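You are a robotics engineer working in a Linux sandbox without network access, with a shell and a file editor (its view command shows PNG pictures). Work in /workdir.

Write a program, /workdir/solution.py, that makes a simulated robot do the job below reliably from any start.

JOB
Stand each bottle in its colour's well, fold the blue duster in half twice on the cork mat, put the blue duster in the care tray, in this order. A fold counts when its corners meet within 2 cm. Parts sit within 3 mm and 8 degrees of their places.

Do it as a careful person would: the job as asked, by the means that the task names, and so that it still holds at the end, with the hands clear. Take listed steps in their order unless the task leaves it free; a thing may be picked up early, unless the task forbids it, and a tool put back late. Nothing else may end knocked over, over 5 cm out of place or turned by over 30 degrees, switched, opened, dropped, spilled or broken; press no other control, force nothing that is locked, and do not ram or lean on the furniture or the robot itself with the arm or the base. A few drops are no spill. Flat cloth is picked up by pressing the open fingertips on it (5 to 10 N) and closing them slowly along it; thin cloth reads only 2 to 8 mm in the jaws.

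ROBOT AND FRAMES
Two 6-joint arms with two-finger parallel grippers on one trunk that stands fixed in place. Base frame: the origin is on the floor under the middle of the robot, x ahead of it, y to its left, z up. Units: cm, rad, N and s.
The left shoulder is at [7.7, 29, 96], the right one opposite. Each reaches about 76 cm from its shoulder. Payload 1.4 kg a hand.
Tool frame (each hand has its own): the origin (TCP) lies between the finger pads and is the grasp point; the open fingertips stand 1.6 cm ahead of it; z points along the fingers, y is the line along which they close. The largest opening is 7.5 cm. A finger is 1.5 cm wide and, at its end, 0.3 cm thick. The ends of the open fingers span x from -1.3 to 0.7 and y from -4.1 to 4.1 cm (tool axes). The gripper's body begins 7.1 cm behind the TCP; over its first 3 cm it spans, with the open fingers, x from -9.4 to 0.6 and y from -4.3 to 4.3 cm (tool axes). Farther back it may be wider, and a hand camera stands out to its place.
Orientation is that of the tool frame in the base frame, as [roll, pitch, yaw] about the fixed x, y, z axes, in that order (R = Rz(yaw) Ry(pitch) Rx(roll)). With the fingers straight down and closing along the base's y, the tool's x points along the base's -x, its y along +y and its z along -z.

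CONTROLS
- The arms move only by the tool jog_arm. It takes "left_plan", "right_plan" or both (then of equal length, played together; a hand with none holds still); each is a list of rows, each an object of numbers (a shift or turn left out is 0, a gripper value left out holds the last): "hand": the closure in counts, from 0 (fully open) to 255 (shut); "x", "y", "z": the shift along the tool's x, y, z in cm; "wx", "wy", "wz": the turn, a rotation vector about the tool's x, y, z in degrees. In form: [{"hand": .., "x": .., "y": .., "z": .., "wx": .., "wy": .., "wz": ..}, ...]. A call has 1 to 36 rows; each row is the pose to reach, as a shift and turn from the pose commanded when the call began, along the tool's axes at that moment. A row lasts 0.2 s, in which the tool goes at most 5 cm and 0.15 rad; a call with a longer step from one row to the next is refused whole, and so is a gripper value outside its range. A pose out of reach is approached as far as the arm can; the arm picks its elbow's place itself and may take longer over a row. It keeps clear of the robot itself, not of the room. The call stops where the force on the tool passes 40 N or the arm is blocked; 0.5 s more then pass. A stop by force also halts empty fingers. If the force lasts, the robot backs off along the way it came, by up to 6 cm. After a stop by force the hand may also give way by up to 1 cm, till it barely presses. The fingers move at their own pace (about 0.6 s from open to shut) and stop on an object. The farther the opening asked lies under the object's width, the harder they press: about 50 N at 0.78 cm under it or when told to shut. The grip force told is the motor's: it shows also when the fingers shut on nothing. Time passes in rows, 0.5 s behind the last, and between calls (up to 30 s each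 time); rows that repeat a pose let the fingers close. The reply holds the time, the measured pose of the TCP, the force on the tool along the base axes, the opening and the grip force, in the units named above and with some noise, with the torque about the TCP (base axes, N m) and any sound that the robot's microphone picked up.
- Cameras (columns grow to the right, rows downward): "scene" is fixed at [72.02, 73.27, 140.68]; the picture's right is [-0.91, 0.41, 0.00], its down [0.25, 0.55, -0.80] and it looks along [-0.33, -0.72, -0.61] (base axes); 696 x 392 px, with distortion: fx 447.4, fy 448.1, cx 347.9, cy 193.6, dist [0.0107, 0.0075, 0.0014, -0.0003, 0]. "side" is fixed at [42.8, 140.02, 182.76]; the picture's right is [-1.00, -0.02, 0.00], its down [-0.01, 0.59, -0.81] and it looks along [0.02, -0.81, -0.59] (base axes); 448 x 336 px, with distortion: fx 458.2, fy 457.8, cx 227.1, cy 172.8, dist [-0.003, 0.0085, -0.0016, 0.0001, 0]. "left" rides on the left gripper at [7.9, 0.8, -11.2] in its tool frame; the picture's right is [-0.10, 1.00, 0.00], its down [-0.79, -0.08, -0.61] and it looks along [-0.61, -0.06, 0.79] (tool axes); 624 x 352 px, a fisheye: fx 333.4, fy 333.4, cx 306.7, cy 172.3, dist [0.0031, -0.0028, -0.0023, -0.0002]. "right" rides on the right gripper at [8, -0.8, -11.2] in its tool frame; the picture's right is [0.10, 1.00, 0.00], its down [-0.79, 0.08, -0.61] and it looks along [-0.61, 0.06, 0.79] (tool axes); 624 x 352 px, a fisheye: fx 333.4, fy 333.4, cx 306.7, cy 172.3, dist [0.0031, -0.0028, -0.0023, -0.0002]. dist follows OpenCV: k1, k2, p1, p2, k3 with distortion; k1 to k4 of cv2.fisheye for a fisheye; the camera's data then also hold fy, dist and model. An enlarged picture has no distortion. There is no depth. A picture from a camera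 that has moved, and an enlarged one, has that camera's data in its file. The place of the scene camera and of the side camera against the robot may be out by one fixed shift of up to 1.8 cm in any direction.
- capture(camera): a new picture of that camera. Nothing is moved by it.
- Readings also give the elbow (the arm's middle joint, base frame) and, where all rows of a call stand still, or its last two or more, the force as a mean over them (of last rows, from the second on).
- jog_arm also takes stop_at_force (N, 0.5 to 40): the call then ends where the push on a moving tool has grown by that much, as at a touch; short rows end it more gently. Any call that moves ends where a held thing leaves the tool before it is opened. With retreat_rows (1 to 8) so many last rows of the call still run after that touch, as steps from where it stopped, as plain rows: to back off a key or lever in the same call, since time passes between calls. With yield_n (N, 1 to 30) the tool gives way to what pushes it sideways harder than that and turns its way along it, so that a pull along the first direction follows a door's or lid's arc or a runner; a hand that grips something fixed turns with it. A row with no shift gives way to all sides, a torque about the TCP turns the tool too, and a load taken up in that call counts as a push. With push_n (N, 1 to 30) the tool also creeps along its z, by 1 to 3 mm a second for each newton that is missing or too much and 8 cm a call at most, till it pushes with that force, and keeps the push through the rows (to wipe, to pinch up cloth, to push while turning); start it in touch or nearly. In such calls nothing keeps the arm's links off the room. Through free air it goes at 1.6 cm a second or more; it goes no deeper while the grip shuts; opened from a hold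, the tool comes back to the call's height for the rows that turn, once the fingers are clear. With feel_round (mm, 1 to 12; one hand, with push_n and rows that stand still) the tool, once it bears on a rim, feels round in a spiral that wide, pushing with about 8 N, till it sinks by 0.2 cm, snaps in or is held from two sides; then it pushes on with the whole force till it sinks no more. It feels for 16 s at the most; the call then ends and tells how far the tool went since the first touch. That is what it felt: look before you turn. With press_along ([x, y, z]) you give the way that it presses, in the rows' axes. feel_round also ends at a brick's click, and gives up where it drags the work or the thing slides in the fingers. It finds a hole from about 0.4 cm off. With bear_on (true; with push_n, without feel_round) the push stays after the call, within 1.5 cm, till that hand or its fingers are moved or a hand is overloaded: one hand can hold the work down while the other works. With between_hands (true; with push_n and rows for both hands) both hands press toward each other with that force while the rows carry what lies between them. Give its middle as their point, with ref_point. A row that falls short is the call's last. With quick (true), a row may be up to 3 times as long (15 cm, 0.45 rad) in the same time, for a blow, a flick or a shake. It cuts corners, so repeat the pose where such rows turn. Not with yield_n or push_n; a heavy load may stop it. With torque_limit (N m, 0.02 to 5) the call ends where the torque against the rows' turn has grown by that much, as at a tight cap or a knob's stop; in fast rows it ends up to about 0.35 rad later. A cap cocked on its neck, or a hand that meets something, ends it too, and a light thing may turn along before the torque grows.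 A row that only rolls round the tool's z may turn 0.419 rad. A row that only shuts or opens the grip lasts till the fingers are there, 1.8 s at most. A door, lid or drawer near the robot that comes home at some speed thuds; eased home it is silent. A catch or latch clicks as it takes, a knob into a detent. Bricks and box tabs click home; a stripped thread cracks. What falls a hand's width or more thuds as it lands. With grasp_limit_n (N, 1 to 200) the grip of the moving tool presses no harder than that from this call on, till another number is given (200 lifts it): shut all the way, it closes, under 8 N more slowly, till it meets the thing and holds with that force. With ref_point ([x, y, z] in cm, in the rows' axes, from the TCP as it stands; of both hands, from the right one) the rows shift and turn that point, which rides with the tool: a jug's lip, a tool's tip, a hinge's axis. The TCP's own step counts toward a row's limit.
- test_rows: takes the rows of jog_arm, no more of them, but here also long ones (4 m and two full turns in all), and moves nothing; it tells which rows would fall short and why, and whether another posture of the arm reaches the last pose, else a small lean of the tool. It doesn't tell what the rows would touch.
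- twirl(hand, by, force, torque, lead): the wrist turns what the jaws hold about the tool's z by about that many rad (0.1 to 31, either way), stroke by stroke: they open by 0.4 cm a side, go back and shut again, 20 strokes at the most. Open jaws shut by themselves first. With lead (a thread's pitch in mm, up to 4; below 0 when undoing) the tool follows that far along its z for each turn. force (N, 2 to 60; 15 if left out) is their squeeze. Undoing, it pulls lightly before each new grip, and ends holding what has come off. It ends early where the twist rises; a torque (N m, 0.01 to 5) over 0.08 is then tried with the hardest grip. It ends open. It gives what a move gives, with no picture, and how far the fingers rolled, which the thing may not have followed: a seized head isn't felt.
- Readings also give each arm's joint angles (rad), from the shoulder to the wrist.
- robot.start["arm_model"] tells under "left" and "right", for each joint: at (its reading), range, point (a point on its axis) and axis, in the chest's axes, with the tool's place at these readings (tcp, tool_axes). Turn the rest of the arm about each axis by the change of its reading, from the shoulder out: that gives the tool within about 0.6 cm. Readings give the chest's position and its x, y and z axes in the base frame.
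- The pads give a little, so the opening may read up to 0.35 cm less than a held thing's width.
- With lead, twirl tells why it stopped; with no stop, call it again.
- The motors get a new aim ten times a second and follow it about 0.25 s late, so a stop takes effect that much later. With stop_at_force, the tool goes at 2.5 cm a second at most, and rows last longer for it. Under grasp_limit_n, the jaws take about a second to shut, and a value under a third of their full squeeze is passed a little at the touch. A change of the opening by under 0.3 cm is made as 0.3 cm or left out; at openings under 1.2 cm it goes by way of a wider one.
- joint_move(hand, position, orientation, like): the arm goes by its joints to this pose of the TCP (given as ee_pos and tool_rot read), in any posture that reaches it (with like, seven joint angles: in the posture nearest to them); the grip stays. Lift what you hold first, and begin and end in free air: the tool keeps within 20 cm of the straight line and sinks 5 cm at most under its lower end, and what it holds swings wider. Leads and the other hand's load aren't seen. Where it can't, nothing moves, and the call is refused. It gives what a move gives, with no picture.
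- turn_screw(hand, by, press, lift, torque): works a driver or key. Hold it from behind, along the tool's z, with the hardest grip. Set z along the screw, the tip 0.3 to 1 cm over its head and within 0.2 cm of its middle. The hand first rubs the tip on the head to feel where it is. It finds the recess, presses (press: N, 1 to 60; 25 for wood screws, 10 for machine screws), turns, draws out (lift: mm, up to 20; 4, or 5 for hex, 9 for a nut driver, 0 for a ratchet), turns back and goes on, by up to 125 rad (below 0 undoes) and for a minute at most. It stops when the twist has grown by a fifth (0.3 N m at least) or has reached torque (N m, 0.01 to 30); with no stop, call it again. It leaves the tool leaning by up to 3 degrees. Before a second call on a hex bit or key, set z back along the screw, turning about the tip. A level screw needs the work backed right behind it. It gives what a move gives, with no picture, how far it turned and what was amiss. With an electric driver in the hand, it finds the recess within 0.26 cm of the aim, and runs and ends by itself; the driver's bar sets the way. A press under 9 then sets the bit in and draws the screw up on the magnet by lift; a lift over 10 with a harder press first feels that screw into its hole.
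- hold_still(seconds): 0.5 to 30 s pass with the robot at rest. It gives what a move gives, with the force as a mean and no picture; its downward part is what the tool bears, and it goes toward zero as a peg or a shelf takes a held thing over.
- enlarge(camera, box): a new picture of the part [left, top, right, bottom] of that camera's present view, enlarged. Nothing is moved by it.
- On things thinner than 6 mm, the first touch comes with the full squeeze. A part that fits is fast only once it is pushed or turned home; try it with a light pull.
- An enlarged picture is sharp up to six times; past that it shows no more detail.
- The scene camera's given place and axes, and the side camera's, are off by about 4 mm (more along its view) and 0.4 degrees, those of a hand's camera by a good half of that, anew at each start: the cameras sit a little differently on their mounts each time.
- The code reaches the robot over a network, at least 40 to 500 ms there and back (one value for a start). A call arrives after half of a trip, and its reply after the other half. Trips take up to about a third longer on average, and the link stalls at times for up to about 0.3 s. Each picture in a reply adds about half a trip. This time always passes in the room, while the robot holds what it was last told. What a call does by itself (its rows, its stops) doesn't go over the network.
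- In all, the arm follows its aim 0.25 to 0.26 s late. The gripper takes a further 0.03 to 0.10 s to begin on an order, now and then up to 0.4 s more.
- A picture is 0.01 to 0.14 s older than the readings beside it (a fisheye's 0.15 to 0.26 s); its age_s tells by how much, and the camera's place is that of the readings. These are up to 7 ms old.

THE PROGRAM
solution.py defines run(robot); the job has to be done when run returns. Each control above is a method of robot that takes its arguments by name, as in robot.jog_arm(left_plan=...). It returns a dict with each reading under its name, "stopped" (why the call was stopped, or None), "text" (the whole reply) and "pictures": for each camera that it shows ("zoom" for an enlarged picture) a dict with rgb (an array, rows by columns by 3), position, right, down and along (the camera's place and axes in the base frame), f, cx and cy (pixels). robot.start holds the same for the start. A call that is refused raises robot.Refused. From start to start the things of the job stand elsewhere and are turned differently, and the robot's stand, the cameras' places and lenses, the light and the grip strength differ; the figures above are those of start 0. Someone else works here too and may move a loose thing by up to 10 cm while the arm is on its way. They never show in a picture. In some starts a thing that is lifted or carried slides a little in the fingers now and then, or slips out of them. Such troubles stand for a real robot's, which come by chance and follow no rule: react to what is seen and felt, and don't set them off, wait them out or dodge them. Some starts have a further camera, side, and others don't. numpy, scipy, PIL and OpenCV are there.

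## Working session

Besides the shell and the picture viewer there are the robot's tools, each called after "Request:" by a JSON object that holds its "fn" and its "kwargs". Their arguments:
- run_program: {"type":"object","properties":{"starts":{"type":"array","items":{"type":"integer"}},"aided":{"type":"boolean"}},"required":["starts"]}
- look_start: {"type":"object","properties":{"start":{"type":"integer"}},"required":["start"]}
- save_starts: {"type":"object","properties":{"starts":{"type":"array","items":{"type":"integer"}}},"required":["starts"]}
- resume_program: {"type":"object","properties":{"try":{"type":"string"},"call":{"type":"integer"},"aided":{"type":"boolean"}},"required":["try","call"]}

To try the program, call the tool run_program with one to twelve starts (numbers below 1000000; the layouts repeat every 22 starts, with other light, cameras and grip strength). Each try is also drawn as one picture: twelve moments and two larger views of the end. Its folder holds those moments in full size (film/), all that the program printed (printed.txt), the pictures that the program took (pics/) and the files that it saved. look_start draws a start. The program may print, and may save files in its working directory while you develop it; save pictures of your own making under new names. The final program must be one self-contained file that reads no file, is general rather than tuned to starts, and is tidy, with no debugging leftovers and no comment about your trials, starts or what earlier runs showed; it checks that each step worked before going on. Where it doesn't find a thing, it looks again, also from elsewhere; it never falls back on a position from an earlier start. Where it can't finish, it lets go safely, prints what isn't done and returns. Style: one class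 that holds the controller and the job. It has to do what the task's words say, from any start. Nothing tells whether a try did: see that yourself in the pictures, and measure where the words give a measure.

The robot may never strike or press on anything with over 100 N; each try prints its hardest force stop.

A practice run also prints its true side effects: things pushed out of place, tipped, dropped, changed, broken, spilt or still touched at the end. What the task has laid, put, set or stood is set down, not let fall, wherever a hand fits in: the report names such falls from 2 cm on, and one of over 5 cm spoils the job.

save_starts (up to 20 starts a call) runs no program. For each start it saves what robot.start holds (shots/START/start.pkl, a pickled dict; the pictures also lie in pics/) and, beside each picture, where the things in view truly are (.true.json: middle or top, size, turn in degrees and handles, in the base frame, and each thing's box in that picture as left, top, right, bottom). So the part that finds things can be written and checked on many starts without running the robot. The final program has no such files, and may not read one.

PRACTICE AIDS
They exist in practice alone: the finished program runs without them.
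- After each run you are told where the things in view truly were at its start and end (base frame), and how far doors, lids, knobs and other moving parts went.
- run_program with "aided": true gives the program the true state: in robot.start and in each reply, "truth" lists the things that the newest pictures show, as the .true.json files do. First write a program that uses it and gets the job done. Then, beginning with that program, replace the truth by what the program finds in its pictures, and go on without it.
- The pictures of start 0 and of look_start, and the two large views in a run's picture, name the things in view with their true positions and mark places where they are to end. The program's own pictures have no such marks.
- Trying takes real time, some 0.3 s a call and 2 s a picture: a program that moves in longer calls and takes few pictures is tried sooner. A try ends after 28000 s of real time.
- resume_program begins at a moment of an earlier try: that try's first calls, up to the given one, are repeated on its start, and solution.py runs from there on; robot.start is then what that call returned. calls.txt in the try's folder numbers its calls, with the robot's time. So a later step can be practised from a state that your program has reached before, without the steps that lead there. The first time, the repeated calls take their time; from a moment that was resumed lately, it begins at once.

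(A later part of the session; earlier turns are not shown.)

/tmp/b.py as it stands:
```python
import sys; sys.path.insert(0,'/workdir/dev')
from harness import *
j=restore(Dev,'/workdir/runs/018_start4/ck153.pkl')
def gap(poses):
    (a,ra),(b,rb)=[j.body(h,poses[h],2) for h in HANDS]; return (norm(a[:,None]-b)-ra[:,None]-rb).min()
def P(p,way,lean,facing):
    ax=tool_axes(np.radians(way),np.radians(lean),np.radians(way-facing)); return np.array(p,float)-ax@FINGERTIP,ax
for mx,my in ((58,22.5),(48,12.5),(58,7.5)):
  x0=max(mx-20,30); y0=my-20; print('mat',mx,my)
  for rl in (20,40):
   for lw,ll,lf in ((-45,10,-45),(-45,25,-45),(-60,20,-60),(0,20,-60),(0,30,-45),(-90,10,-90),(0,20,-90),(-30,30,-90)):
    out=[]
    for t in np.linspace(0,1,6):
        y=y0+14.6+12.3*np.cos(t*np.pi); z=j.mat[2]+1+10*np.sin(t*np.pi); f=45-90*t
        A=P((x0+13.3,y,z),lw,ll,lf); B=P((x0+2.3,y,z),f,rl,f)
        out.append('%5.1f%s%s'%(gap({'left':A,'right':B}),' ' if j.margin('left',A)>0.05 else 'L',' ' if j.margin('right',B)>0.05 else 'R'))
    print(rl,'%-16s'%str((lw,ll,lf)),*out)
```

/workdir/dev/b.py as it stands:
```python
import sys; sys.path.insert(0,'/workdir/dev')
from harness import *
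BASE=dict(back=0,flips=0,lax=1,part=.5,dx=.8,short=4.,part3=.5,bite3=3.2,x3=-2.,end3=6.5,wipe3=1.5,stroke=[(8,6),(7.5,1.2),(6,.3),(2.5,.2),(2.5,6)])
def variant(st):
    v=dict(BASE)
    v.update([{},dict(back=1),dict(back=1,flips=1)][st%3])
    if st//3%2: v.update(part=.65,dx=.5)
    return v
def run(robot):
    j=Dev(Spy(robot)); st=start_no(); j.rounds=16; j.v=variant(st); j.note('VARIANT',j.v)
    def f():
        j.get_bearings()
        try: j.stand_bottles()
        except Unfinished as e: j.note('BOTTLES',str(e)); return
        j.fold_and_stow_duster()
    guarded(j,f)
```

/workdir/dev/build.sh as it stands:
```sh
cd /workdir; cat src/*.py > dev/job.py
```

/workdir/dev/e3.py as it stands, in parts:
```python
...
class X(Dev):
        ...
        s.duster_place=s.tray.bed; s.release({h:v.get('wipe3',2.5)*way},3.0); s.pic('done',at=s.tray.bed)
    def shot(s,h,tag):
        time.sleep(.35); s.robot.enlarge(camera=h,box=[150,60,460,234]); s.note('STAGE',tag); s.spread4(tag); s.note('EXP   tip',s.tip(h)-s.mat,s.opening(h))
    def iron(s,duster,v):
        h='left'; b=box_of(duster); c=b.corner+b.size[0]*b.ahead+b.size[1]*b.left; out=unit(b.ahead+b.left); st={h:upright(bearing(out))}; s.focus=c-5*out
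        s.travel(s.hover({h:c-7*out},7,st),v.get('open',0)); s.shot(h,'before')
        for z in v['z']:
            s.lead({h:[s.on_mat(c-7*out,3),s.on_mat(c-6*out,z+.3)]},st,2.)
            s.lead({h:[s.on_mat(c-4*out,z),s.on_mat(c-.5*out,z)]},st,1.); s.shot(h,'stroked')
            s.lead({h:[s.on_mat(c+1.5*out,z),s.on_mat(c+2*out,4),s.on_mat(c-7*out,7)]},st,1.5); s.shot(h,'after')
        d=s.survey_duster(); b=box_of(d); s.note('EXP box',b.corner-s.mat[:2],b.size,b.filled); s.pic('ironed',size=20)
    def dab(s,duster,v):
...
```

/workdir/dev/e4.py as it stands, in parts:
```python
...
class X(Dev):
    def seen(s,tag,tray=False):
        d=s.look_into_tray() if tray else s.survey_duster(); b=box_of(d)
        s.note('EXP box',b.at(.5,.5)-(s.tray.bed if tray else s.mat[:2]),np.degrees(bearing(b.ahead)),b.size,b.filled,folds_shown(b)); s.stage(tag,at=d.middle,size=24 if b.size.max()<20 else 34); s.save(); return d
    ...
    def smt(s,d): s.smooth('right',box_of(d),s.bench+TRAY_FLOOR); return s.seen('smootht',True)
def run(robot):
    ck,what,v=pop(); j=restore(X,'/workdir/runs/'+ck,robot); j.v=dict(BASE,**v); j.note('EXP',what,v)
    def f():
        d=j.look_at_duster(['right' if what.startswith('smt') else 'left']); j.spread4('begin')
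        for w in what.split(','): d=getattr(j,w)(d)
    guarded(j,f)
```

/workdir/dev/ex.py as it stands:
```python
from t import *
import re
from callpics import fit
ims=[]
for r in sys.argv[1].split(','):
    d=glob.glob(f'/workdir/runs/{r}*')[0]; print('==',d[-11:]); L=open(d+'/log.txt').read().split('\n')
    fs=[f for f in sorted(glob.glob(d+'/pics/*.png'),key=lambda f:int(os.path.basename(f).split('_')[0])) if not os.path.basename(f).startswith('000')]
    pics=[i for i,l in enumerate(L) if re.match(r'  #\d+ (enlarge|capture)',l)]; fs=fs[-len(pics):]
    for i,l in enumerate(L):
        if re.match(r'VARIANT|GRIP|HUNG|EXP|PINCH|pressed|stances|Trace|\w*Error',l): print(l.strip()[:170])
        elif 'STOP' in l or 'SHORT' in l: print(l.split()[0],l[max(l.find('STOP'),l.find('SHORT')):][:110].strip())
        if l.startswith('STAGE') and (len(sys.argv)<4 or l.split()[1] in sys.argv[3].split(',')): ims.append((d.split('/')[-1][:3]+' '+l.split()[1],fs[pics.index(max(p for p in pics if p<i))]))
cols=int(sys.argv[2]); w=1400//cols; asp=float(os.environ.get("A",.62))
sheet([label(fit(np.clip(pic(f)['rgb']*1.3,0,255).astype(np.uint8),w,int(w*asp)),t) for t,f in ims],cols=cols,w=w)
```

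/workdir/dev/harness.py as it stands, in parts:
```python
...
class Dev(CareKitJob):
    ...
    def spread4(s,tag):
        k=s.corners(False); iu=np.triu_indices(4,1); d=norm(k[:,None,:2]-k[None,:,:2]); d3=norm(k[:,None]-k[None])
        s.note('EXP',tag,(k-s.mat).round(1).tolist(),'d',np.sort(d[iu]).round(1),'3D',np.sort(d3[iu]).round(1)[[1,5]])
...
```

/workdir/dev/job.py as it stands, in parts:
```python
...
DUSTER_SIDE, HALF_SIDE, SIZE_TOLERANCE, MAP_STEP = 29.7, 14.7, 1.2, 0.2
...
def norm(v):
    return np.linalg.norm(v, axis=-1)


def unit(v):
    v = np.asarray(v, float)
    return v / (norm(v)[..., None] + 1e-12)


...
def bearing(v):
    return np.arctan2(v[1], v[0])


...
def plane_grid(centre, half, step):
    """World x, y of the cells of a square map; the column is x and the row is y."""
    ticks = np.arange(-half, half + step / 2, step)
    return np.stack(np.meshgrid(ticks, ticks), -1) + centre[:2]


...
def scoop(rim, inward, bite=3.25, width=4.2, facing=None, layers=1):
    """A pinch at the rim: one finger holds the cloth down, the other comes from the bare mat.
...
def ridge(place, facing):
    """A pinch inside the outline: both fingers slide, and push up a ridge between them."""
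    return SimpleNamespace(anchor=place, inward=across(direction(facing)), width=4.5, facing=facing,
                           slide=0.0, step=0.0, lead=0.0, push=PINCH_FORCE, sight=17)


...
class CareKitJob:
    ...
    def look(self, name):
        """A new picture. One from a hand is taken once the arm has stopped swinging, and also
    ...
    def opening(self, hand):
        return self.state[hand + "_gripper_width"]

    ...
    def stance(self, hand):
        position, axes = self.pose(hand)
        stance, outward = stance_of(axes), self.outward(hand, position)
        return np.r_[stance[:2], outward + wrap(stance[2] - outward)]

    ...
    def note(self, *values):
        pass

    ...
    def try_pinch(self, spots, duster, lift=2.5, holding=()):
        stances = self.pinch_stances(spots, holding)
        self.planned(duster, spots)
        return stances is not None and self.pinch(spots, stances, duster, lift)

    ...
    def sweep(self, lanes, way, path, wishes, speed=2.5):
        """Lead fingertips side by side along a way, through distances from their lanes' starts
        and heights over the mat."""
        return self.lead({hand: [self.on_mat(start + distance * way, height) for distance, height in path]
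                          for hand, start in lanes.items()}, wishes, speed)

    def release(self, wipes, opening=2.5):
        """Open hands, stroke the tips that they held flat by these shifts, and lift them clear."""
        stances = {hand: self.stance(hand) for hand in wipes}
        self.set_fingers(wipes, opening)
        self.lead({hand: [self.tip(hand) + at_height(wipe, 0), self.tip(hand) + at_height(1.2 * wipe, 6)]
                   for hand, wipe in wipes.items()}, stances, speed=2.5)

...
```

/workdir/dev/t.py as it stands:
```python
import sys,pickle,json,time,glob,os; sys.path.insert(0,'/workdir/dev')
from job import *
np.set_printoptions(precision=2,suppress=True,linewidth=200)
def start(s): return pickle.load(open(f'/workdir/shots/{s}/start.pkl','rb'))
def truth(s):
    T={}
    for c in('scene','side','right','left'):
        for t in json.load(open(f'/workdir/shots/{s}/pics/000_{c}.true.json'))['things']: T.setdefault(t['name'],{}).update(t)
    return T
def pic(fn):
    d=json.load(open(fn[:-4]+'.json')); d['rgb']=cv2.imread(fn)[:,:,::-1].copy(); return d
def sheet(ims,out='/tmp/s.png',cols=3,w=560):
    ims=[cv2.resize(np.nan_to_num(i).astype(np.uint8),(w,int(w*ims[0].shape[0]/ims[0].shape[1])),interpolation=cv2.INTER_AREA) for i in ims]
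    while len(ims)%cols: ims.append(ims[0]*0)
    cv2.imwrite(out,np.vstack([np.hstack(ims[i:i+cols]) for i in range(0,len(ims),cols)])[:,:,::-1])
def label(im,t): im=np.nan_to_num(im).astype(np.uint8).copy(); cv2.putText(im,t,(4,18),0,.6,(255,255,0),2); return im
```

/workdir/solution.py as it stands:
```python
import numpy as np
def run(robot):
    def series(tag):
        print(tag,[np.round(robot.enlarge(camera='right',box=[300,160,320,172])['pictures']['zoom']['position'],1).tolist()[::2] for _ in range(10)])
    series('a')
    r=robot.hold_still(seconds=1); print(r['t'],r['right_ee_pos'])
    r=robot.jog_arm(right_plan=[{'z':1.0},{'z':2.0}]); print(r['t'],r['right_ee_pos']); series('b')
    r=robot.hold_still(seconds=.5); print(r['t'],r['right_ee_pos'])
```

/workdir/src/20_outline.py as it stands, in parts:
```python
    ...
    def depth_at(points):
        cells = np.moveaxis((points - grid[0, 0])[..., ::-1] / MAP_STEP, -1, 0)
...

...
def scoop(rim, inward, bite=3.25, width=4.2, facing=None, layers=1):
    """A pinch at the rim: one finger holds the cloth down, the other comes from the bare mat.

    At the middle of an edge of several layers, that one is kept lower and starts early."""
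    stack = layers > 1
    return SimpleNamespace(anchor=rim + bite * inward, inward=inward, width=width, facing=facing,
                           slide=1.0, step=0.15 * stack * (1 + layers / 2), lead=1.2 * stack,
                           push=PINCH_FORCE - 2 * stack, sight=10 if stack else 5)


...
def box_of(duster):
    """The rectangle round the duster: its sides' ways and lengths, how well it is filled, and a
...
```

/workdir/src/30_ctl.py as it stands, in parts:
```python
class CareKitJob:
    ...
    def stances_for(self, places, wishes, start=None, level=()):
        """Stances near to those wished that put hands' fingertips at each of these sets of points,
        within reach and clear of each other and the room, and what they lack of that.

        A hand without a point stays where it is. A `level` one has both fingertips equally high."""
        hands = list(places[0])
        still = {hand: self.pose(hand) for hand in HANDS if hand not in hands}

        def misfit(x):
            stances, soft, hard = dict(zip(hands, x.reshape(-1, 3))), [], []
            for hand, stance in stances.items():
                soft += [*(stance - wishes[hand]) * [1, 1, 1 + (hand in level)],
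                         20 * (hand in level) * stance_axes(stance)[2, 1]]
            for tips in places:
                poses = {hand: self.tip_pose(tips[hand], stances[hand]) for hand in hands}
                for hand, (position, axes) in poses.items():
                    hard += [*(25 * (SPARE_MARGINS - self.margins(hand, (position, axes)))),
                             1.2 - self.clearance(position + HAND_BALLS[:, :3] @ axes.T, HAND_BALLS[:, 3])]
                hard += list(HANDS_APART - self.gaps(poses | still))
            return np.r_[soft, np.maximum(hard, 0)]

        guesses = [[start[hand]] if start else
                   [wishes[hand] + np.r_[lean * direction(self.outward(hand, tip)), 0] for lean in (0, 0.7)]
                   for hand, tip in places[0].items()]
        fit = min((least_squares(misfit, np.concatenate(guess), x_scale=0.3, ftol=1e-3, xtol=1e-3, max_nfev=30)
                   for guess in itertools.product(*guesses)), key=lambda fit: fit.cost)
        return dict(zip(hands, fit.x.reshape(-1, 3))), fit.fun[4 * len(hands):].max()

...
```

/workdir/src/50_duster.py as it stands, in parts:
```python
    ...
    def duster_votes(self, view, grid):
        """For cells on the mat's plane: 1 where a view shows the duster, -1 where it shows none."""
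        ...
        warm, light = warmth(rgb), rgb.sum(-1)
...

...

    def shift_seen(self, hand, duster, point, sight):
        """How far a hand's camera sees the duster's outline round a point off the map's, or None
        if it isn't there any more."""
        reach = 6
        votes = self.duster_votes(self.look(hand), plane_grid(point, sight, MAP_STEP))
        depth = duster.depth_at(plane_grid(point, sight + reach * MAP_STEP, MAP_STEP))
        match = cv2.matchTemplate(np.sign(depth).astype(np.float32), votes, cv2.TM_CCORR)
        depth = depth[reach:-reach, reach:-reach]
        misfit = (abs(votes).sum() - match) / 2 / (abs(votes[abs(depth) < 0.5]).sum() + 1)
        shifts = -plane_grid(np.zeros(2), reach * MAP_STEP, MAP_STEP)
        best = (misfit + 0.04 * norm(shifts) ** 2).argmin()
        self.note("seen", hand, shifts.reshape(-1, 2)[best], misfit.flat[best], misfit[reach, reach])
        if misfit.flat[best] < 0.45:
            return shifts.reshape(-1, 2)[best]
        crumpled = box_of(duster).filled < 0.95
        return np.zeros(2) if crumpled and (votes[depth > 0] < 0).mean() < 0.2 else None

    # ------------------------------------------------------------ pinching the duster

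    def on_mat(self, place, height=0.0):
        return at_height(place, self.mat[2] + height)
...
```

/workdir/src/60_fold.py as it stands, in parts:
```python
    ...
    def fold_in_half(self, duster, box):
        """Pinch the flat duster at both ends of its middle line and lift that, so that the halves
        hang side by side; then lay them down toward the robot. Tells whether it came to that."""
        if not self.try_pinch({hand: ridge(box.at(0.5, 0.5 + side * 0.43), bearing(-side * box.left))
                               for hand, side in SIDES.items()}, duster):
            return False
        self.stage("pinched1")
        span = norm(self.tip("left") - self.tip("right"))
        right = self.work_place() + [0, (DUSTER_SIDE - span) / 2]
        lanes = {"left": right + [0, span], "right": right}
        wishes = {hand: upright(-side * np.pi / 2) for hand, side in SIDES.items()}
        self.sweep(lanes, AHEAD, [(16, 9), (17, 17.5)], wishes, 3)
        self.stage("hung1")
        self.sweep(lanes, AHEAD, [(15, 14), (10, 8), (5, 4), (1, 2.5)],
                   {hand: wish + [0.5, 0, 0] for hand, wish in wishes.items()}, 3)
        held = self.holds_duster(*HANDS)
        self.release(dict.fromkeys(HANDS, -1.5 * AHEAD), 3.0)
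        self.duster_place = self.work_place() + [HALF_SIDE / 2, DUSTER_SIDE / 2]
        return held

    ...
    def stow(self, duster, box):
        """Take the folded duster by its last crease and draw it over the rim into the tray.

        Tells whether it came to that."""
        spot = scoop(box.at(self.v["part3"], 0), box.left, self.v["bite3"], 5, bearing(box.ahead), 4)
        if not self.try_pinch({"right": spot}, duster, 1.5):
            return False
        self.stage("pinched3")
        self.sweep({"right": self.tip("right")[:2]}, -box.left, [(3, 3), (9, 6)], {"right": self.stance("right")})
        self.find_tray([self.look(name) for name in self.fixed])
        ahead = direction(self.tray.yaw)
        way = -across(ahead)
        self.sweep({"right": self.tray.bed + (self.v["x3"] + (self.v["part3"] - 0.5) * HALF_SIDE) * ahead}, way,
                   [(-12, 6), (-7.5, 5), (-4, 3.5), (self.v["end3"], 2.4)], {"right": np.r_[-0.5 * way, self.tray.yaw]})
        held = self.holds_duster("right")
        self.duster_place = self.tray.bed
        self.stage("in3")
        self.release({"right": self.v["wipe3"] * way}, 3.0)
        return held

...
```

```bash
cd /workdir; python3 - <<'E'
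p='src/30_ctl.py'; s=open(p).read()
s=s.replace('''        fit = min((least_squares(misfit, np.concatenate(guess), x_scale=0.3, ftol=1e-3, xtol=1e-3, max_nfev=30)
                   for guess in itertools.product(*guesses)), key=lambda fit: fit.cost)
''','''        fit = min((descend(descend(np.concatenate(guess)).x) for guess in itertools.product(*guesses)),
                  key=lambda fit: fit.cost)
''')
s=s.replace('''        guesses = [[start[hand]] if start else''','''        def descend(x):
            return least_squares(misfit, x, x_scale=0.3, ftol=1e-3, xtol=1e-3, max_nfev=30)

        guesses = [[start[hand]] if start else''')
open(p,'w').write(s)
p='src/60_fold.py'; s=open(p).read()
s=s.replace('''[(16, 9), (17, 17.5)], wishes, 3)''','''[(16, 9), (17, 17.5)], {hand: wish + [0.2, 0, 0] for hand, wish in wishes.items()}, 3)''')
open(p,'w').write(s)
E
sh dev/build.sh; cp dev/e4.py solution.py; echo "('070_start11/ck201.pkl','sm,st,smt',{})" > queue.txt; cd dev; python3 mock.py "[(58,22.5),(43,12.5)]" 2>&1 | cut -c1-170
```

```text
MAT (58, 22.5)
       stances {left: [ 0.  0. 45.], right: [  0.   0. -45.]} 0.00 44.77 -45.00
   drawn 34 [-18.1   8.2   2.5] [-18.1 -18.    2.5] [40. -0. 60.] [ 40.  -0. -60.]
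       stances {left: [  0.   0. -90.], right: [ 3. 32. 86.]} 0.01 -90.00 90.00
   hung1 60 [-2.6  7.7 17.5] [ -2.6 -17.5  17.5] [ 11.  -0. -90.] [29. 14. 93.]
       stances {left: [0. 0. 0.]} 0.00 0.00
   placed2 86 [-11.6   5.7   4. ] [-30.3 -50.3  21.1] [  0. -52.  -0.] [0. 0. 6.]
       EXP stroke tip [ 0. -0.  0.] [ 0.  0. 45.]
       stances {right: [42. 22. 27.]} 0.31 0.00
   in3 135 [-31.    4.7  27.4] [-10.4 -50.1   2.4] [10. -1. -8.] [-1. 29.  2.]
       EXP stroke tip [ 0.  0. -0.] [ 4.25  1.49 45.52]
sim 149 cpu 3.1
MAT (43, 12.5)
       stances {left: [ 0.  0. 45.], right: [  0.   0. -45.]} 0.00 44.77 -45.00
   drawn 34 [-7.5  8.2  2.5] [ -7.5 -18.    2.5] [40. -0. 60.] [ 40.   0. -60.]
       stances {left: [  0.  -0. -90.], right: [ 0.  0. 90.]} 0.00 -90.00 90.00
   hung1 60 [ 8.   7.7 17.5] [  8.  -17.5  17.5] [ 11.  -0. -90.] [14.  1. 90.]
       stances {left: [ 8. -0.  0.]} 0.00 0.00
   placed2 86 [-0.9  5.7  4. ] [-15.3 -40.3  21.1] [  0. -52.   0.] [0. 0. 6.]
       EXP stroke tip [-0. -0. -0.] [ 0.  0. 45.]
       stances {right: [24.  1.  2.]} 0.01 0.00
   in3 135 [-18.5   9.5  27.4] [-10.4 -50.1   2.4] [  9.  -4. -23.] [-1. 29.  2.]
       EXP stroke tip [ 0.  0. -0.] [ 4.25  1.49 45.52]
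sim 151 cpu 2.9
```

Request:
{"fn": "resume_program", "kwargs": {"try": "070_start11", "call": 201, "aided": true}}

```text
start 11: the program ran to its end; ended at 405 s after 69 calls; force stops 0; side effects: none; picture: runs/075_start11/film.png
truly, at the start (base frame, cm): polish bottle middle [67.3, -16.8, 79.4], turned 1.0 degrees; fret oil bottle middle [33.9, -12.4, 79.4], turned -151.0 degrees; cleaner bottle middle [40.3, -12.6, 79.4], turned -101.0 degrees; blue duster middle [54.0, 10.0, 76.6], its own corners [[58.5, 11.9, 74.4], [50.7, 18.8, 74.4], [58.8, 12.7, 80.2], [51.2, -2.8, 74.5]], 22% lying open; cork mat top [53.0, 12.5, 74.3], turned -90.0 degrees; care tray top [44.0, -30.0, 74.6], turned -90.0 degrees; care tray middle [47.0, -30.0, 75.5], turned -90.0 degrees
truly, at the end (base frame, cm): polish bottle middle [58.5, -22.7, 80.0], turned -60.0 degrees; fret oil bottle middle [58.6, -30.0, 80.0], turned 179.0 degrees; cleaner bottle middle [58.6, -37.5, 80.0], turned -150.0 degrees; blue duster middle [42.7, -29.0, 75.0], its own corners [[48.1, -20.7, 74.8], [48.0, -20.7, 74.7], [49.1, -23.3, 76.5], [47.5, -21.3, 76.1]], 27% lying open; cork mat top [53.0, 12.5, 74.3], turned -90.0 degrees; care tray top [44.0, -30.0, 74.6], turned -90.0 degrees; care tray middle [47.0, -30.0, 75.5], turned -90.0 degrees; yellow plug middle [37.2, 45.2, 74.6], turned 90.0 degrees; red plug middle [42.0, 44.2, 74.6], turned 90.0 degrees; green plug middle [46.8, 47.6, 74.6], turned 90.0 degrees; white plug middle [51.6, 45.0, 74.6], turned 90.0 degrees
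```

```bash
cd /workdir/dev; A=.6 python3 ex.py 075 3; grep seen ../runs/075*/log.txt
```

```text
== 075_start11
EXP sm,st,smt {}
EXP begin ((-4.90, 9.80, 0.20), (-5.00, 9.60, 0.10), (-6.60, 8.50, 2.10), (-6.70, 10.40, 1.40)) d [0.2 1.9 1.9 1.9 1.9 2.1] 3D [2.  2.9]
EXP stroke tip [-0.37 -0.35  0.21] [ 0.  0. 45.]
EXP box [-10.41   4.5 ] 0.00 [14.8 15. ] 1.01 2
EXP smooth ((-3.10, 11.70, 0.20), (-3.20, 11.50, 0.10), (-4.30, 10.80, 2.30), (-4.50, 12.50, 1.40)) d [0.2 1.3 1.5 1.6 1.6 1.7] 3D [1.9 2.6]
stances {right: [25.  1.  2.]} 0.01 0.00
pressed right [1.87 1.35 0.36]
PINCH True right w0.3
EXP pinched3 ((-2.80, 12.90, 0.20), (-3.00, 12.70, 0.10), (-3.20, 10.40, 2.10), (-3.80, 12.70, 1.40)) d [0.3 0.8 1.  2.3 2.4 2.5] 3D [1.5 3.2]
EXP in3 ((-6.70, -35.80, 0.50), (-6.90, -35.80, 0.40), (-6.00, -38.60, 2.40), (-7.40, -36.40, 1.80)) d [0.2 0.8 0.9 2.6 2.9 2.9] 3D [1.6 3.6]
EXP box [-3.13 -2.92] 7.91 [16.62 17.81] 0.96 None
EXP stowed ((-6.80, -35.80, 0.50), (-6.90, -35.80, 0.40), (-6.00, -38.60, 2.30), (-7.40, -36.30, 1.80)) d [0.1 0.7 0.8 2.7 2.9 2.9] 3D [1.5 3.5]
EXP stroke tip [-0.23 -0.1   0.13] [ 0.    0.   52.91]
EXP box [-1.13 -0.51] 9.46 [16.87 17.72] 0.95 None
EXP smootht ((-4.90, -33.20, 0.50), (-5.00, -33.20, 0.40), (-3.90, -35.80, 2.20), (-5.50, -33.80, 1.80)) d [0.1 0.8 0.8 2.6 2.8 2.8] 3D [1.6 3.3]
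seen right [1.  0.8] 0.27 1.13
```

View /tmp/s.png

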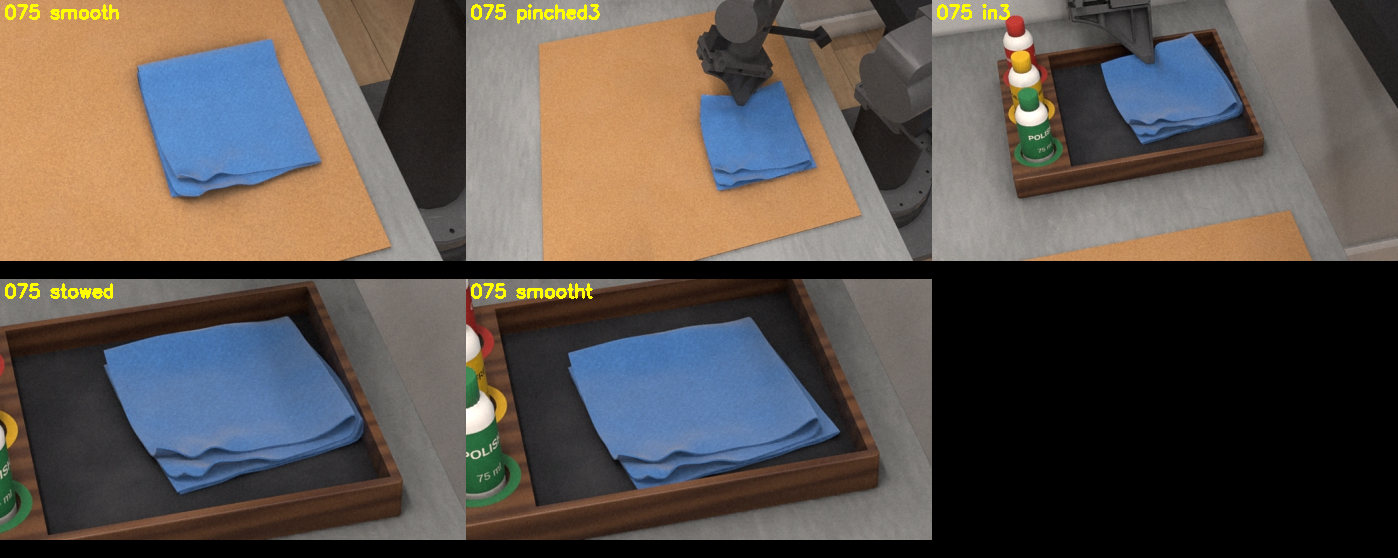

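```bash
cd /workdir; ls runs/075*/ck*; python3 - <<'E'
p='src/60_fold.py'; s=open(p).read()
s=s.replace('''5, bearing(box.ahead), 4)
''','''5, bearing(box.ahead), 4)
        vars(spot).update(self.v.get("spot3", {}))
        if self.v.get("along3"):
            spot = ridge(box.at(self.v["part3"], 0) + self.v["along3"] * box.left, bearing(box.left))
''')
s=s.replace('''{"right": np.r_[-0.5 * way, self.tray.yaw]})''','''{"right": np.r_[-0.5 * way, self.tray.yaw + np.pi / 2 * bool(self.v.get("along3"))]})''')
open(p,'w').write(s)
E
sh dev/build.sh; cat > queue.txt <<'E'
('075_start11/ck218.pkl','st',{'spot3':dict(step=0,lead=0,push=7),'x3':-1})
('075_start11/ck218.pkl','st',{'along3':1.0,'x3':-1,'end3':7.5})
E
```

```text
runs/075_start11/ck213.pkl
runs/075_start11/ck252.pkl
runs/075_start11/ck270.pkl
```

```bash
cd /workdir; sed -i 's/ck218/ck213/' queue.txt; grep -n -B3 -A1 CHECKPOINT runs/075*/log.txt | head -8 | cut -c1-120; sed -n 208,216p runs/075*/calls.txt | cut -c1-100
```

```text
20-  #213 enlarge scene
21-STAGE smooth 213 [-28.2   9.1  27.7] [-25.5 -41.4  21.1]
22-EXP smooth ((-3.10, 11.70, 0.20), (-3.20, 11.50, 0.10), (-4.30, 10.80, 2.30), (-4.50, 12.50, 1.40)) d [0.2 1.3 1.5 1.
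23:CHECKPOINT 213 
24-  #214 t334.4 jog_arm n=10  l [26.94, 35.35, 96.78] F[0.9, 0.2, 0.1] w7.47
--
75-  #252 enlarge scene
76-STAGE stowed 252 [-26.4  22.8  21. ] [-17.  -42.6  20.1]
208 326.2 s jog_arm
209 329.7 s jog_arm
210 329.9 s enlarge
211 330.1 s enlarge
212 330.7 s capture
213 331.6 s enlarge
214 334.4 s jog_arm
215 338.0 s jog_arm
216 338.5 s capture
```

Request:
{"fn": "resume_program", "kwargs": {"try": "075_start11", "call": 213, "aided": true}}

```text
start 11: the program ran to its end; ended at 384 s after 42 calls; force stops 0; side effects: none; picture: runs/076_start11/film.png
truly, at the start (base frame, cm): polish bottle middle [67.3, -16.8, 79.4], turned 1.0 degrees; fret oil bottle middle [33.9, -12.4, 79.4], turned -151.0 degrees; cleaner bottle middle [40.3, -12.6, 79.4], turned -101.0 degrees; blue duster middle [54.0, 10.0, 76.6], its own corners [[58.5, 11.9, 74.4], [50.7, 18.8, 74.4], [58.8, 12.7, 80.2], [51.2, -2.8, 74.5]], 22% lying open; cork mat top [53.0, 12.5, 74.3], turned -90.0 degrees; care tray top [44.0, -30.0, 74.6], turned -90.0 degrees; care tray middle [47.0, -30.0, 75.5], turned -90.0 degrees
truly, at the end (base frame, cm): polish bottle middle [58.5, -22.7, 80.0], turned -60.0 degrees; fret oil bottle middle [58.6, -30.0, 80.0], turned 179.0 degrees; cleaner bottle middle [58.6, -37.5, 80.0], turned -150.0 degrees; blue duster middle [41.5, -31.4, 75.0], its own corners [[46.7, -23.0, 74.8], [46.6, -22.9, 74.7], [48.2, -26.3, 76.5], [45.9, -23.5, 76.0]], 27% lying open; cork mat top [53.0, 12.5, 74.3], turned -90.0 degrees; care tray top [44.0, -30.0, 74.6], turned -90.0 degrees; care tray middle [47.0, -30.0, 75.5], turned -90.0 degrees; yellow plug middle [37.2, 45.2, 74.6], turned 90.0 degrees; red plug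 middle [42.0, 44.2, 74.6], turned 90.0 degrees; green plug middle [46.8, 47.6, 74.6], turned 90.0 degrees; white plug middle [51.6, 45.0, 74.6], turned 90.0 degrees
```

Request:
{"fn": "resume_program", "kwargs": {"try": "075_start11", "call": 213, "aided": true}}

```text
start 11: the program ran to its end; ended at 356 s after 20 calls; force stops 0; side effects: none; picture: runs/077_start11/film.png
truly, at the start (base frame, cm): polish bottle middle [67.3, -16.8, 79.4], turned 1.0 degrees; fret oil bottle middle [33.9, -12.4, 79.4], turned -151.0 degrees; cleaner bottle middle [40.3, -12.6, 79.4], turned -101.0 degrees; blue duster middle [54.0, 10.0, 76.6], its own corners [[58.5, 11.9, 74.4], [50.7, 18.8, 74.4], [58.8, 12.7, 80.2], [51.2, -2.8, 74.5]], 22% lying open; cork mat top [53.0, 12.5, 74.3], turned -90.0 degrees; care tray top [44.0, -30.0, 74.6], turned -90.0 degrees; care tray middle [47.0, -30.0, 75.5], turned -90.0 degrees
truly, at the end (base frame, cm): polish bottle middle [58.5, -22.7, 80.0], turned -60.0 degrees; fret oil bottle middle [58.6, -30.0, 80.0], turned 179.0 degrees; cleaner bottle middle [58.6, -37.5, 80.0], turned -150.0 degrees; blue duster middle [42.9, 17.6, 74.7], its own corners [[49.9, 24.2, 74.5], [49.8, 24.0, 74.4], [48.7, 23.3, 76.6], [48.5, 25.0, 75.7]], 26% lying open; cork mat top [53.0, 12.5, 74.3], turned -90.0 degrees; care tray top [44.0, -30.0, 74.6], turned -90.0 degrees; care tray middle [47.0, -30.0, 75.5], turned -90.0 degrees; yellow plug middle [37.2, 45.2, 74.6], turned 90.0 degrees; red plug middle [42.0, 44.2, 74.6], turned 90.0 degrees; green plug middle [46.8, 47.6, 74.6], turned 90.0 degrees; white plug middle [51.6, 45.0, 74.6], turned 90.0 degrees
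```

```bash
cd /workdir/dev; A=.6 python3 ex.py 076,077 3
```

```text
== 076_start11
EXP st {spot3: {step: 0, lead: 0, push: 7}, x3: -1}
EXP begin ((-3.10, 11.70, 0.20), (-3.20, 11.50, 0.10), (-4.30, 10.80, 2.30), (-4.50, 12.50, 1.40)) d [0.2 1.3 1.5 1.6 1.6 1.7] 3D [1.9 2.6]
stances {right: [25.  1.  2.]} 0.01 0.00
pressed right [ 1.54 -0.1   0.27]
PINCH True right w0.3
EXP pinched3 ((-3.20, 12.10, 0.20), (-3.30, 11.90, 0.10), (-3.90, 10.60, 2.20), (-4.60, 12.50, 1.40)) d [0.2 1.4 1.4 1.5 1.7 2. ] 3D [1.9 2.6]
EXP in3 ((-6.30, -35.50, 0.50), (-6.40, -35.40, 0.40), (-4.80, -38.80, 2.20), (-7.10, -36.00, 1.70)) d [0.1 0.9 0.9 3.6 3.6 3.8] 3D [1.5 4.2]
EXP box [-2.38 -2.68] 7.13 [17.14 17.94] 0.95 None
EXP stowed ((-6.30, -35.50, 0.50), (-6.40, -35.40, 0.40), (-4.80, -38.80, 2.20), (-7.10, -36.00, 1.70)) d [0.1 0.9 0.9 3.6 3.6 3.8] 3D [1.5 4.2]
== 077_start11
EXP st {along3: 1.00, x3: -1, end3: 7.50}
EXP begin ((-3.10, 11.70, 0.20), (-3.20, 11.50, 0.10), (-4.30, 10.80, 2.30), (-4.50, 12.50, 1.40)) d [0.2 1.3 1.5 1.6 1.6 1.7] 3D [1.9 2.6]
stances {right: [ 0. 19. 89.]} 0.01 90.00
PINCH False right w4.48
EXP box [-1.71 48.89] 0.00 [14.8 13.2] 1.01 None
EXP stowed ((-3.10, 11.70, 0.20), (-3.20, 11.50, 0.10), (-4.30, 10.80, 2.30), (-4.50, 12.50, 1.40)) d [0.2 1.3 1.5 1.6 1.6 1.7] 3D [1.9 2.6]
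```

View /tmp/s.png

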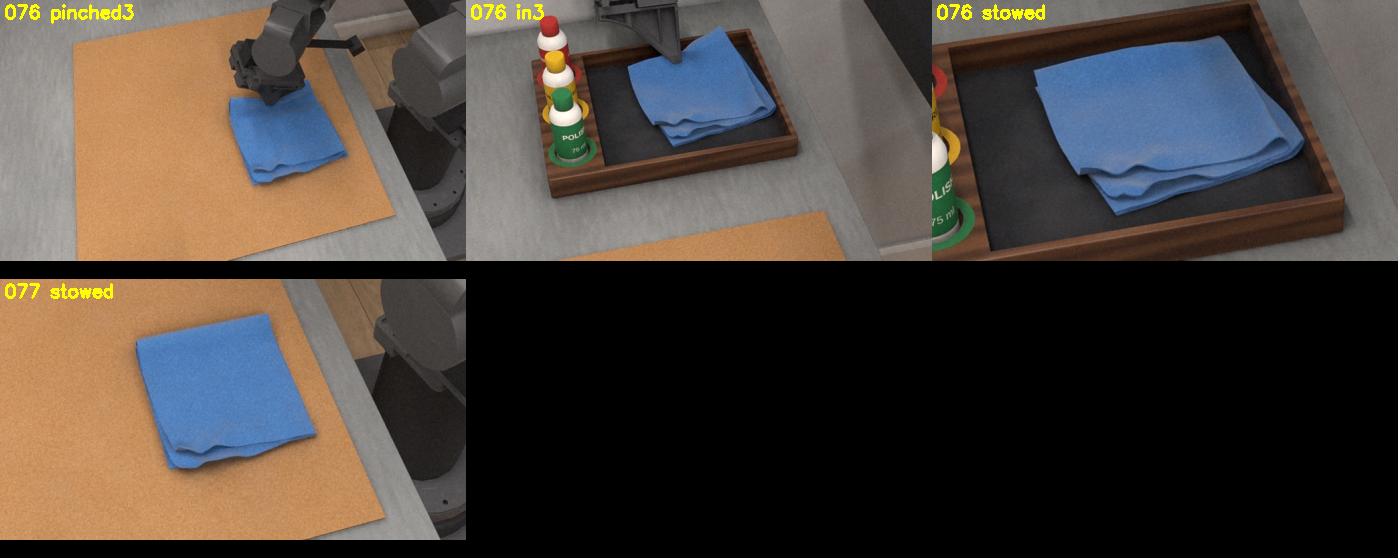

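```bash
cd /workdir; python3 - <<'E'
p='src/50_duster.py'; s=open(p).read()
a=s.index('    def shift_seen('); b=s.index('    # ------------------------------------------------------------ pinching')
s=s[:a]+'''    def shift_seen(self, hand, duster, point, sight):
        """How far a hand's camera sees the duster's outline, within `sight` of a point, off the
        map's; or None if the duster isn't there any more."""
        view, flat, reach = self.look(hand), box_of(duster).filled > 0.95, 6
        missing = (self.duster_votes(view, duster.grid)[duster.mask] < 0).mean()
        votes = self.duster_votes(view, plane_grid(point, sight, MAP_STEP))
        depth = duster.depth_at(plane_grid(point, sight + reach * MAP_STEP, MAP_STEP))
        match = cv2.matchTemplate(np.sign(depth).astype(np.float32), votes, cv2.TM_CCORR)
        depth = depth[reach:-reach, reach:-reach]
        misfit = (abs(votes).sum() - match) / 2 / (abs(votes[abs(depth) < 0.5]).sum() + 1)
        shifts = -plane_grid(np.zeros(2), reach * MAP_STEP, MAP_STEP)
        best = (misfit + 0.04 * norm(shifts) ** 2).argmin()
        self.note("seen", hand, shifts.reshape(-1, 2)[best], misfit.flat[best], misfit[reach, reach], missing)
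        if flat and missing > 0.08:
            return None
        if misfit.flat[best] < 0.45:
            return shifts.reshape(-1, 2)[best]
        return np.zeros(2) if (votes[depth > 0] < 0).mean() < 0.2 and misfit.flat[best] < 3 - 2 * flat else None

'''+s[b:]
open(p,'w').write(s)
p='src/20_outline.py'; s=open(p).read()
s=s.replace("sight=10 if stack else 5)","sight=5)")
open(p,'w').write(s)
p='src/60_fold.py'; s=open(p).read()
s=s.replace('''bearing(box.left))
        if not''','''bearing(box.left))
            spot.sight = 5
        if not''')
open(p,'w').write(s)
E
sh dev/build.sh; cat > queue.txt <<'E'
('075_start11/ck213.pkl','st',{'bite3':1.5,'spot3':dict(step=.3,lead=0,push=6,width=3.6),'x3':-.5})
('075_start11/ck213.pkl','st',{'along3':1.0,'x3':-.5,'end3':7.5})
E
```

```text
(no output)
```

Request:
{"fn": "resume_program", "kwargs": {"try": "075_start11", "call": 213, "aided": true}}

```text
start 11: the program ran to its end; ended at 383 s after 42 calls; force stops 0; side effects: none; picture: runs/078_start11/film.png
truly, at the start (base frame, cm): polish bottle middle [67.3, -16.8, 79.4], turned 1.0 degrees; fret oil bottle middle [33.9, -12.4, 79.4], turned -151.0 degrees; cleaner bottle middle [40.3, -12.6, 79.4], turned -101.0 degrees; blue duster middle [54.0, 10.0, 76.6], its own corners [[58.5, 11.9, 74.4], [50.7, 18.8, 74.4], [58.8, 12.7, 80.2], [51.2, -2.8, 74.5]], 22% lying open; cork mat top [53.0, 12.5, 74.3], turned -90.0 degrees; care tray top [44.0, -30.0, 74.6], turned -90.0 degrees; care tray middle [47.0, -30.0, 75.5], turned -90.0 degrees
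truly, at the end (base frame, cm): polish bottle middle [58.5, -22.7, 80.0], turned -60.0 degrees; fret oil bottle middle [58.6, -30.0, 80.0], turned 179.0 degrees; cleaner bottle middle [58.6, -37.5, 80.0], turned -150.0 degrees; blue duster middle [42.8, -31.0, 75.0], its own corners [[48.2, -22.9, 74.8], [48.1, -22.8, 74.7], [48.0, -24.5, 76.8], [47.0, -22.8, 76.1]], 26% lying open; cork mat top [53.0, 12.5, 74.3], turned -90.0 degrees; care tray top [44.0, -30.0, 74.6], turned -90.0 degrees; care tray middle [47.0, -30.0, 75.5], turned -90.0 degrees; yellow plug middle [37.2, 45.2, 74.6], turned 90.0 degrees; red plug middle [42.0, 44.2, 74.6], turned 90.0 degrees; green plug middle [46.8, 47.6, 74.6], turned 90.0 degrees; white plug middle [51.6, 45.0, 74.6], turned 90.0 degrees
```

Request:
{"fn": "resume_program", "kwargs": {"try": "075_start11", "call": 213, "aided": true}}

```text
start 11: the program ran to its end; ended at 356 s after 20 calls; force stops 0; side effects: none; picture: runs/079_start11/film.png
truly, at the start (base frame, cm): polish bottle middle [67.3, -16.8, 79.4], turned 1.0 degrees; fret oil bottle middle [33.9, -12.4, 79.4], turned -151.0 degrees; cleaner bottle middle [40.3, -12.6, 79.4], turned -101.0 degrees; blue duster middle [54.0, 10.0, 76.6], its own corners [[58.5, 11.9, 74.4], [50.7, 18.8, 74.4], [58.8, 12.7, 80.2], [51.2, -2.8, 74.5]], 22% lying open; cork mat top [53.0, 12.5, 74.3], turned -90.0 degrees; care tray top [44.0, -30.0, 74.6], turned -90.0 degrees; care tray middle [47.0, -30.0, 75.5], turned -90.0 degrees
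truly, at the end (base frame, cm): polish bottle middle [58.5, -22.7, 80.0], turned -60.0 degrees; fret oil bottle middle [58.6, -30.0, 80.0], turned 179.0 degrees; cleaner bottle middle [58.6, -37.5, 80.0], turned -150.0 degrees; blue duster middle [42.9, 17.6, 74.7], its own corners [[49.9, 24.2, 74.5], [49.8, 24.0, 74.4], [48.7, 23.3, 76.6], [48.5, 25.0, 75.7]], 26% lying open; cork mat top [53.0, 12.5, 74.3], turned -90.0 degrees; care tray top [44.0, -30.0, 74.6], turned -90.0 degrees; care tray middle [47.0, -30.0, 75.5], turned -90.0 degrees; yellow plug middle [37.2, 45.2, 74.6], turned 90.0 degrees; red plug middle [42.0, 44.2, 74.6], turned 90.0 degrees; green plug middle [46.8, 47.6, 74.6], turned 90.0 degrees; white plug middle [51.6, 45.0, 74.6], turned 90.0 degrees
```

```bash
cd /workdir/dev; A=.6 python3 ex.py 078,079 3; grep -h seen ../runs/07[89]*/log.txt
```

```text
== 078_start11
EXP st {bite3: 1.50, spot3: {step: 0.30, lead: 0, push: 6, width: 3.60}, x3: -0.50}
EXP begin ((-3.10, 11.70, 0.20), (-3.20, 11.50, 0.10), (-4.30, 10.80, 2.30), (-4.50, 12.50, 1.40)) d [0.2 1.3 1.5 1.6 1.6 1.7] 3D [1.9 2.6]
stances {right: [21.  0.  1.]} 0.01 0.00
pressed right [0.17 0.59 0.22]
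PINCH True right w0.52
EXP pinched3 ((-3.10, 11.10, 0.20), (-3.20, 10.90, 0.10), (-3.90, 9.70, 2.20), (-4.30, 11.80, 1.40)) d [0.2 1.4 1.4 1.4 1.6 2.1] 3D [1.8 2.6]
EXP in3 ((-4.80, -35.40, 0.50), (-4.90, -35.30, 0.40), (-5.00, -37.00, 2.50), (-6.00, -35.30, 1.80)) d [0.1 1.1 1.2 1.6 1.7 2. ] 3D [1.8 2.7]
EXP box [-0.99 -2.06] 13.35 [16.46 17.52] 0.99 None
EXP stowed ((-4.80, -35.40, 0.50), (-4.90, -35.30, 0.40), (-5.00, -37.00, 2.50), (-6.00, -35.30, 1.80)) d [0.1 1.1 1.2 1.6 1.7 2. ] 3D [1.8 2.7]
== 079_start11
EXP st {along3: 1.00, x3: -0.50, end3: 7.50}
EXP begin ((-3.10, 11.70, 0.20), (-3.20, 11.50, 0.10), (-4.30, 10.80, 2.30), (-4.50, 12.50, 1.40)) d [0.2 1.3 1.5 1.6 1.6 1.7] 3D [1.9 2.6]
stances {right: [ 0. 19. 89.]} 0.01 90.00
PINCH False right w4.48
EXP box [-1.71 48.79] 0.00 [14.8 13.4] 1.01 None
EXP stowed ((-3.10, 11.70, 0.20), (-3.20, 11.50, 0.10), (-4.30, 10.80, 2.30), (-4.50, 12.50, 1.40)) d [0.2 1.3 1.5 1.6 1.6 1.7] 3D [1.9 2.6]
seen right [0.  0.8] 0.00 0.74 0.03
seen right [0.4 1.2] 0.05 1.54 0.11
```

View /tmp/s.png

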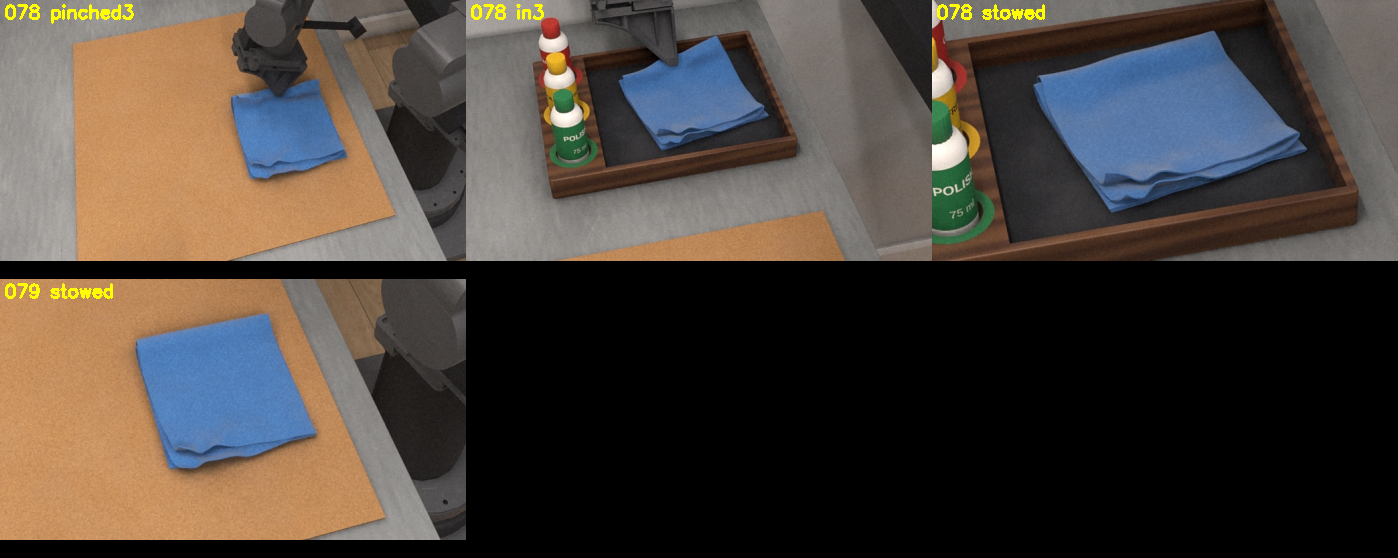

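```bash
cd /workdir; python3 - <<'E'
p='dev/e4.py'; s=open(p).read()
s=s.replace("def run(robot):","""    def shot(s,h,tag):
        time.sleep(.35); s.robot.enlarge(camera=h,box=[170,70,440,222]); s.note('STAGE',tag); s.spread4(tag); s.note('EXP   tip',s.tip(h)-s.mat,s.opening(h))
    def crimp(s,d):
        h='left'; b=box_of(d); way=unit(b.ahead+b.left); spot=scoop(b.at(1,1),-way,s.v.get('cb',3.),4.5,bearing(way)-np.pi/2); vars(spot).update(s.v.get('cs',{}))
        ease=s.ease_up
        def e(br,hh): s.shot(h,'shut'); ease(br,hh)
        s.ease_up=e; ok=s.try_pinch({h:spot},d,s.v.get('cl',0.)); del s.ease_up; s.shot(h,'lifted')
        if s.v.get('pull'): s.sweep({h:s.tip(h)[:2]},way,[(1.5,2),(s.v['pull'],2)],{h:s.stance(h)+np.r_[-s.v.get('clean',0)*way,0]},1.5); s.shot(h,'pulled')
        s.release({h:s.v.get('cw',1.5)*way},s.v.get('co',2.5)); s.shot(h,'released'); return s.seen('crimp')
def run(robot):""")
open(p,'w').write(s)
E
cp dev/e4.py solution.py; cat > queue.txt <<'E'
('070_start11/ck201.pkl','crimp',{'cs':dict(step=.3,push=6)})
('070_start11/ck201.pkl','crimp',{'cs':dict(step=.3,push=6),'cl':1,'pull':3,'clean':.7,'cw':3})
E
```

```text
(no output)
```

Request:
{"fn": "resume_program", "kwargs": {"try": "070_start11", "call": 201, "aided": true}}

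```text
start 11: the program ran to its end; ended at 349 s after 29 calls; force stops 0; side effects: none; picture: runs/080_start11/film.png
truly, at the start (base frame, cm): polish bottle middle [67.3, -16.8, 79.4], turned 1.0 degrees; fret oil bottle middle [33.9, -12.4, 79.4], turned -151.0 degrees; cleaner bottle middle [40.3, -12.6, 79.4], turned -101.0 degrees; blue duster middle [54.0, 10.0, 76.6], its own corners [[58.5, 11.9, 74.4], [50.7, 18.8, 74.4], [58.8, 12.7, 80.2], [51.2, -2.8, 74.5]], 22% lying open; cork mat top [53.0, 12.5, 74.3], turned -90.0 degrees; care tray top [44.0, -30.0, 74.6], turned -90.0 degrees; care tray middle [47.0, -30.0, 75.5], turned -90.0 degrees
truly, at the end (base frame, cm): polish bottle middle [58.5, -22.7, 80.0], turned -60.0 degrees; fret oil bottle middle [58.6, -30.0, 80.0], turned 179.0 degrees; cleaner bottle middle [58.6, -37.5, 80.0], turned -150.0 degrees; blue duster middle [41.2, 15.8, 74.7], its own corners [[48.5, 22.7, 74.7], [48.2, 22.3, 74.4], [46.6, 22.2, 75.3], [46.6, 23.1, 75.6]], 26% lying open; cork mat top [53.0, 12.5, 74.3], turned -90.0 degrees; care tray top [44.0, -30.0, 74.6], turned -90.0 degrees; care tray middle [47.0, -30.0, 75.5], turned -90.0 degrees; yellow plug middle [37.2, 45.2, 74.6], turned 90.0 degrees; red plug middle [42.0, 44.2, 74.6], turned 90.0 degrees; green plug middle [46.8, 47.6, 74.6], turned 90.0 degrees
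```

Request:
{"fn": "resume_program", "kwargs": {"try": "070_start11", "call": 201, "aided": true}}

```text
start 11: the program ran to its end; ended at 343 s after 22 calls; force stops 0; side effects: none; picture: runs/081_start11/film.png
truly, at the start (base frame, cm): polish bottle middle [67.3, -16.8, 79.4], turned 1.0 degrees; fret oil bottle middle [33.9, -12.4, 79.4], turned -151.0 degrees; cleaner bottle middle [40.3, -12.6, 79.4], turned -101.0 degrees; blue duster middle [54.0, 10.0, 76.6], its own corners [[58.5, 11.9, 74.4], [50.7, 18.8, 74.4], [58.8, 12.7, 80.2], [51.2, -2.8, 74.5]], 22% lying open; cork mat top [53.0, 12.5, 74.3], turned -90.0 degrees; care tray top [44.0, -30.0, 74.6], turned -90.0 degrees; care tray middle [47.0, -30.0, 75.5], turned -90.0 degrees
truly, at the end (base frame, cm): polish bottle middle [58.5, -22.7, 80.0], turned -60.0 degrees; fret oil bottle middle [58.6, -30.0, 80.0], turned 179.0 degrees; cleaner bottle middle [58.6, -37.5, 80.0], turned -150.0 degrees; blue duster middle [41.4, 16.5, 74.7], its own corners [[48.2, 22.5, 74.6], [48.2, 22.3, 74.4], [47.6, 23.3, 75.3], [48.1, 24.3, 75.6]], 27% lying open; cork mat top [53.0, 12.5, 74.3], turned -90.0 degrees; care tray top [44.0, -30.0, 74.6], turned -90.0 degrees; care tray middle [47.0, -30.0, 75.5], turned -90.0 degrees; yellow plug middle [37.2, 45.2, 74.6], turned 90.0 degrees; red plug middle [42.0, 44.2, 74.6], turned 90.0 degrees
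```

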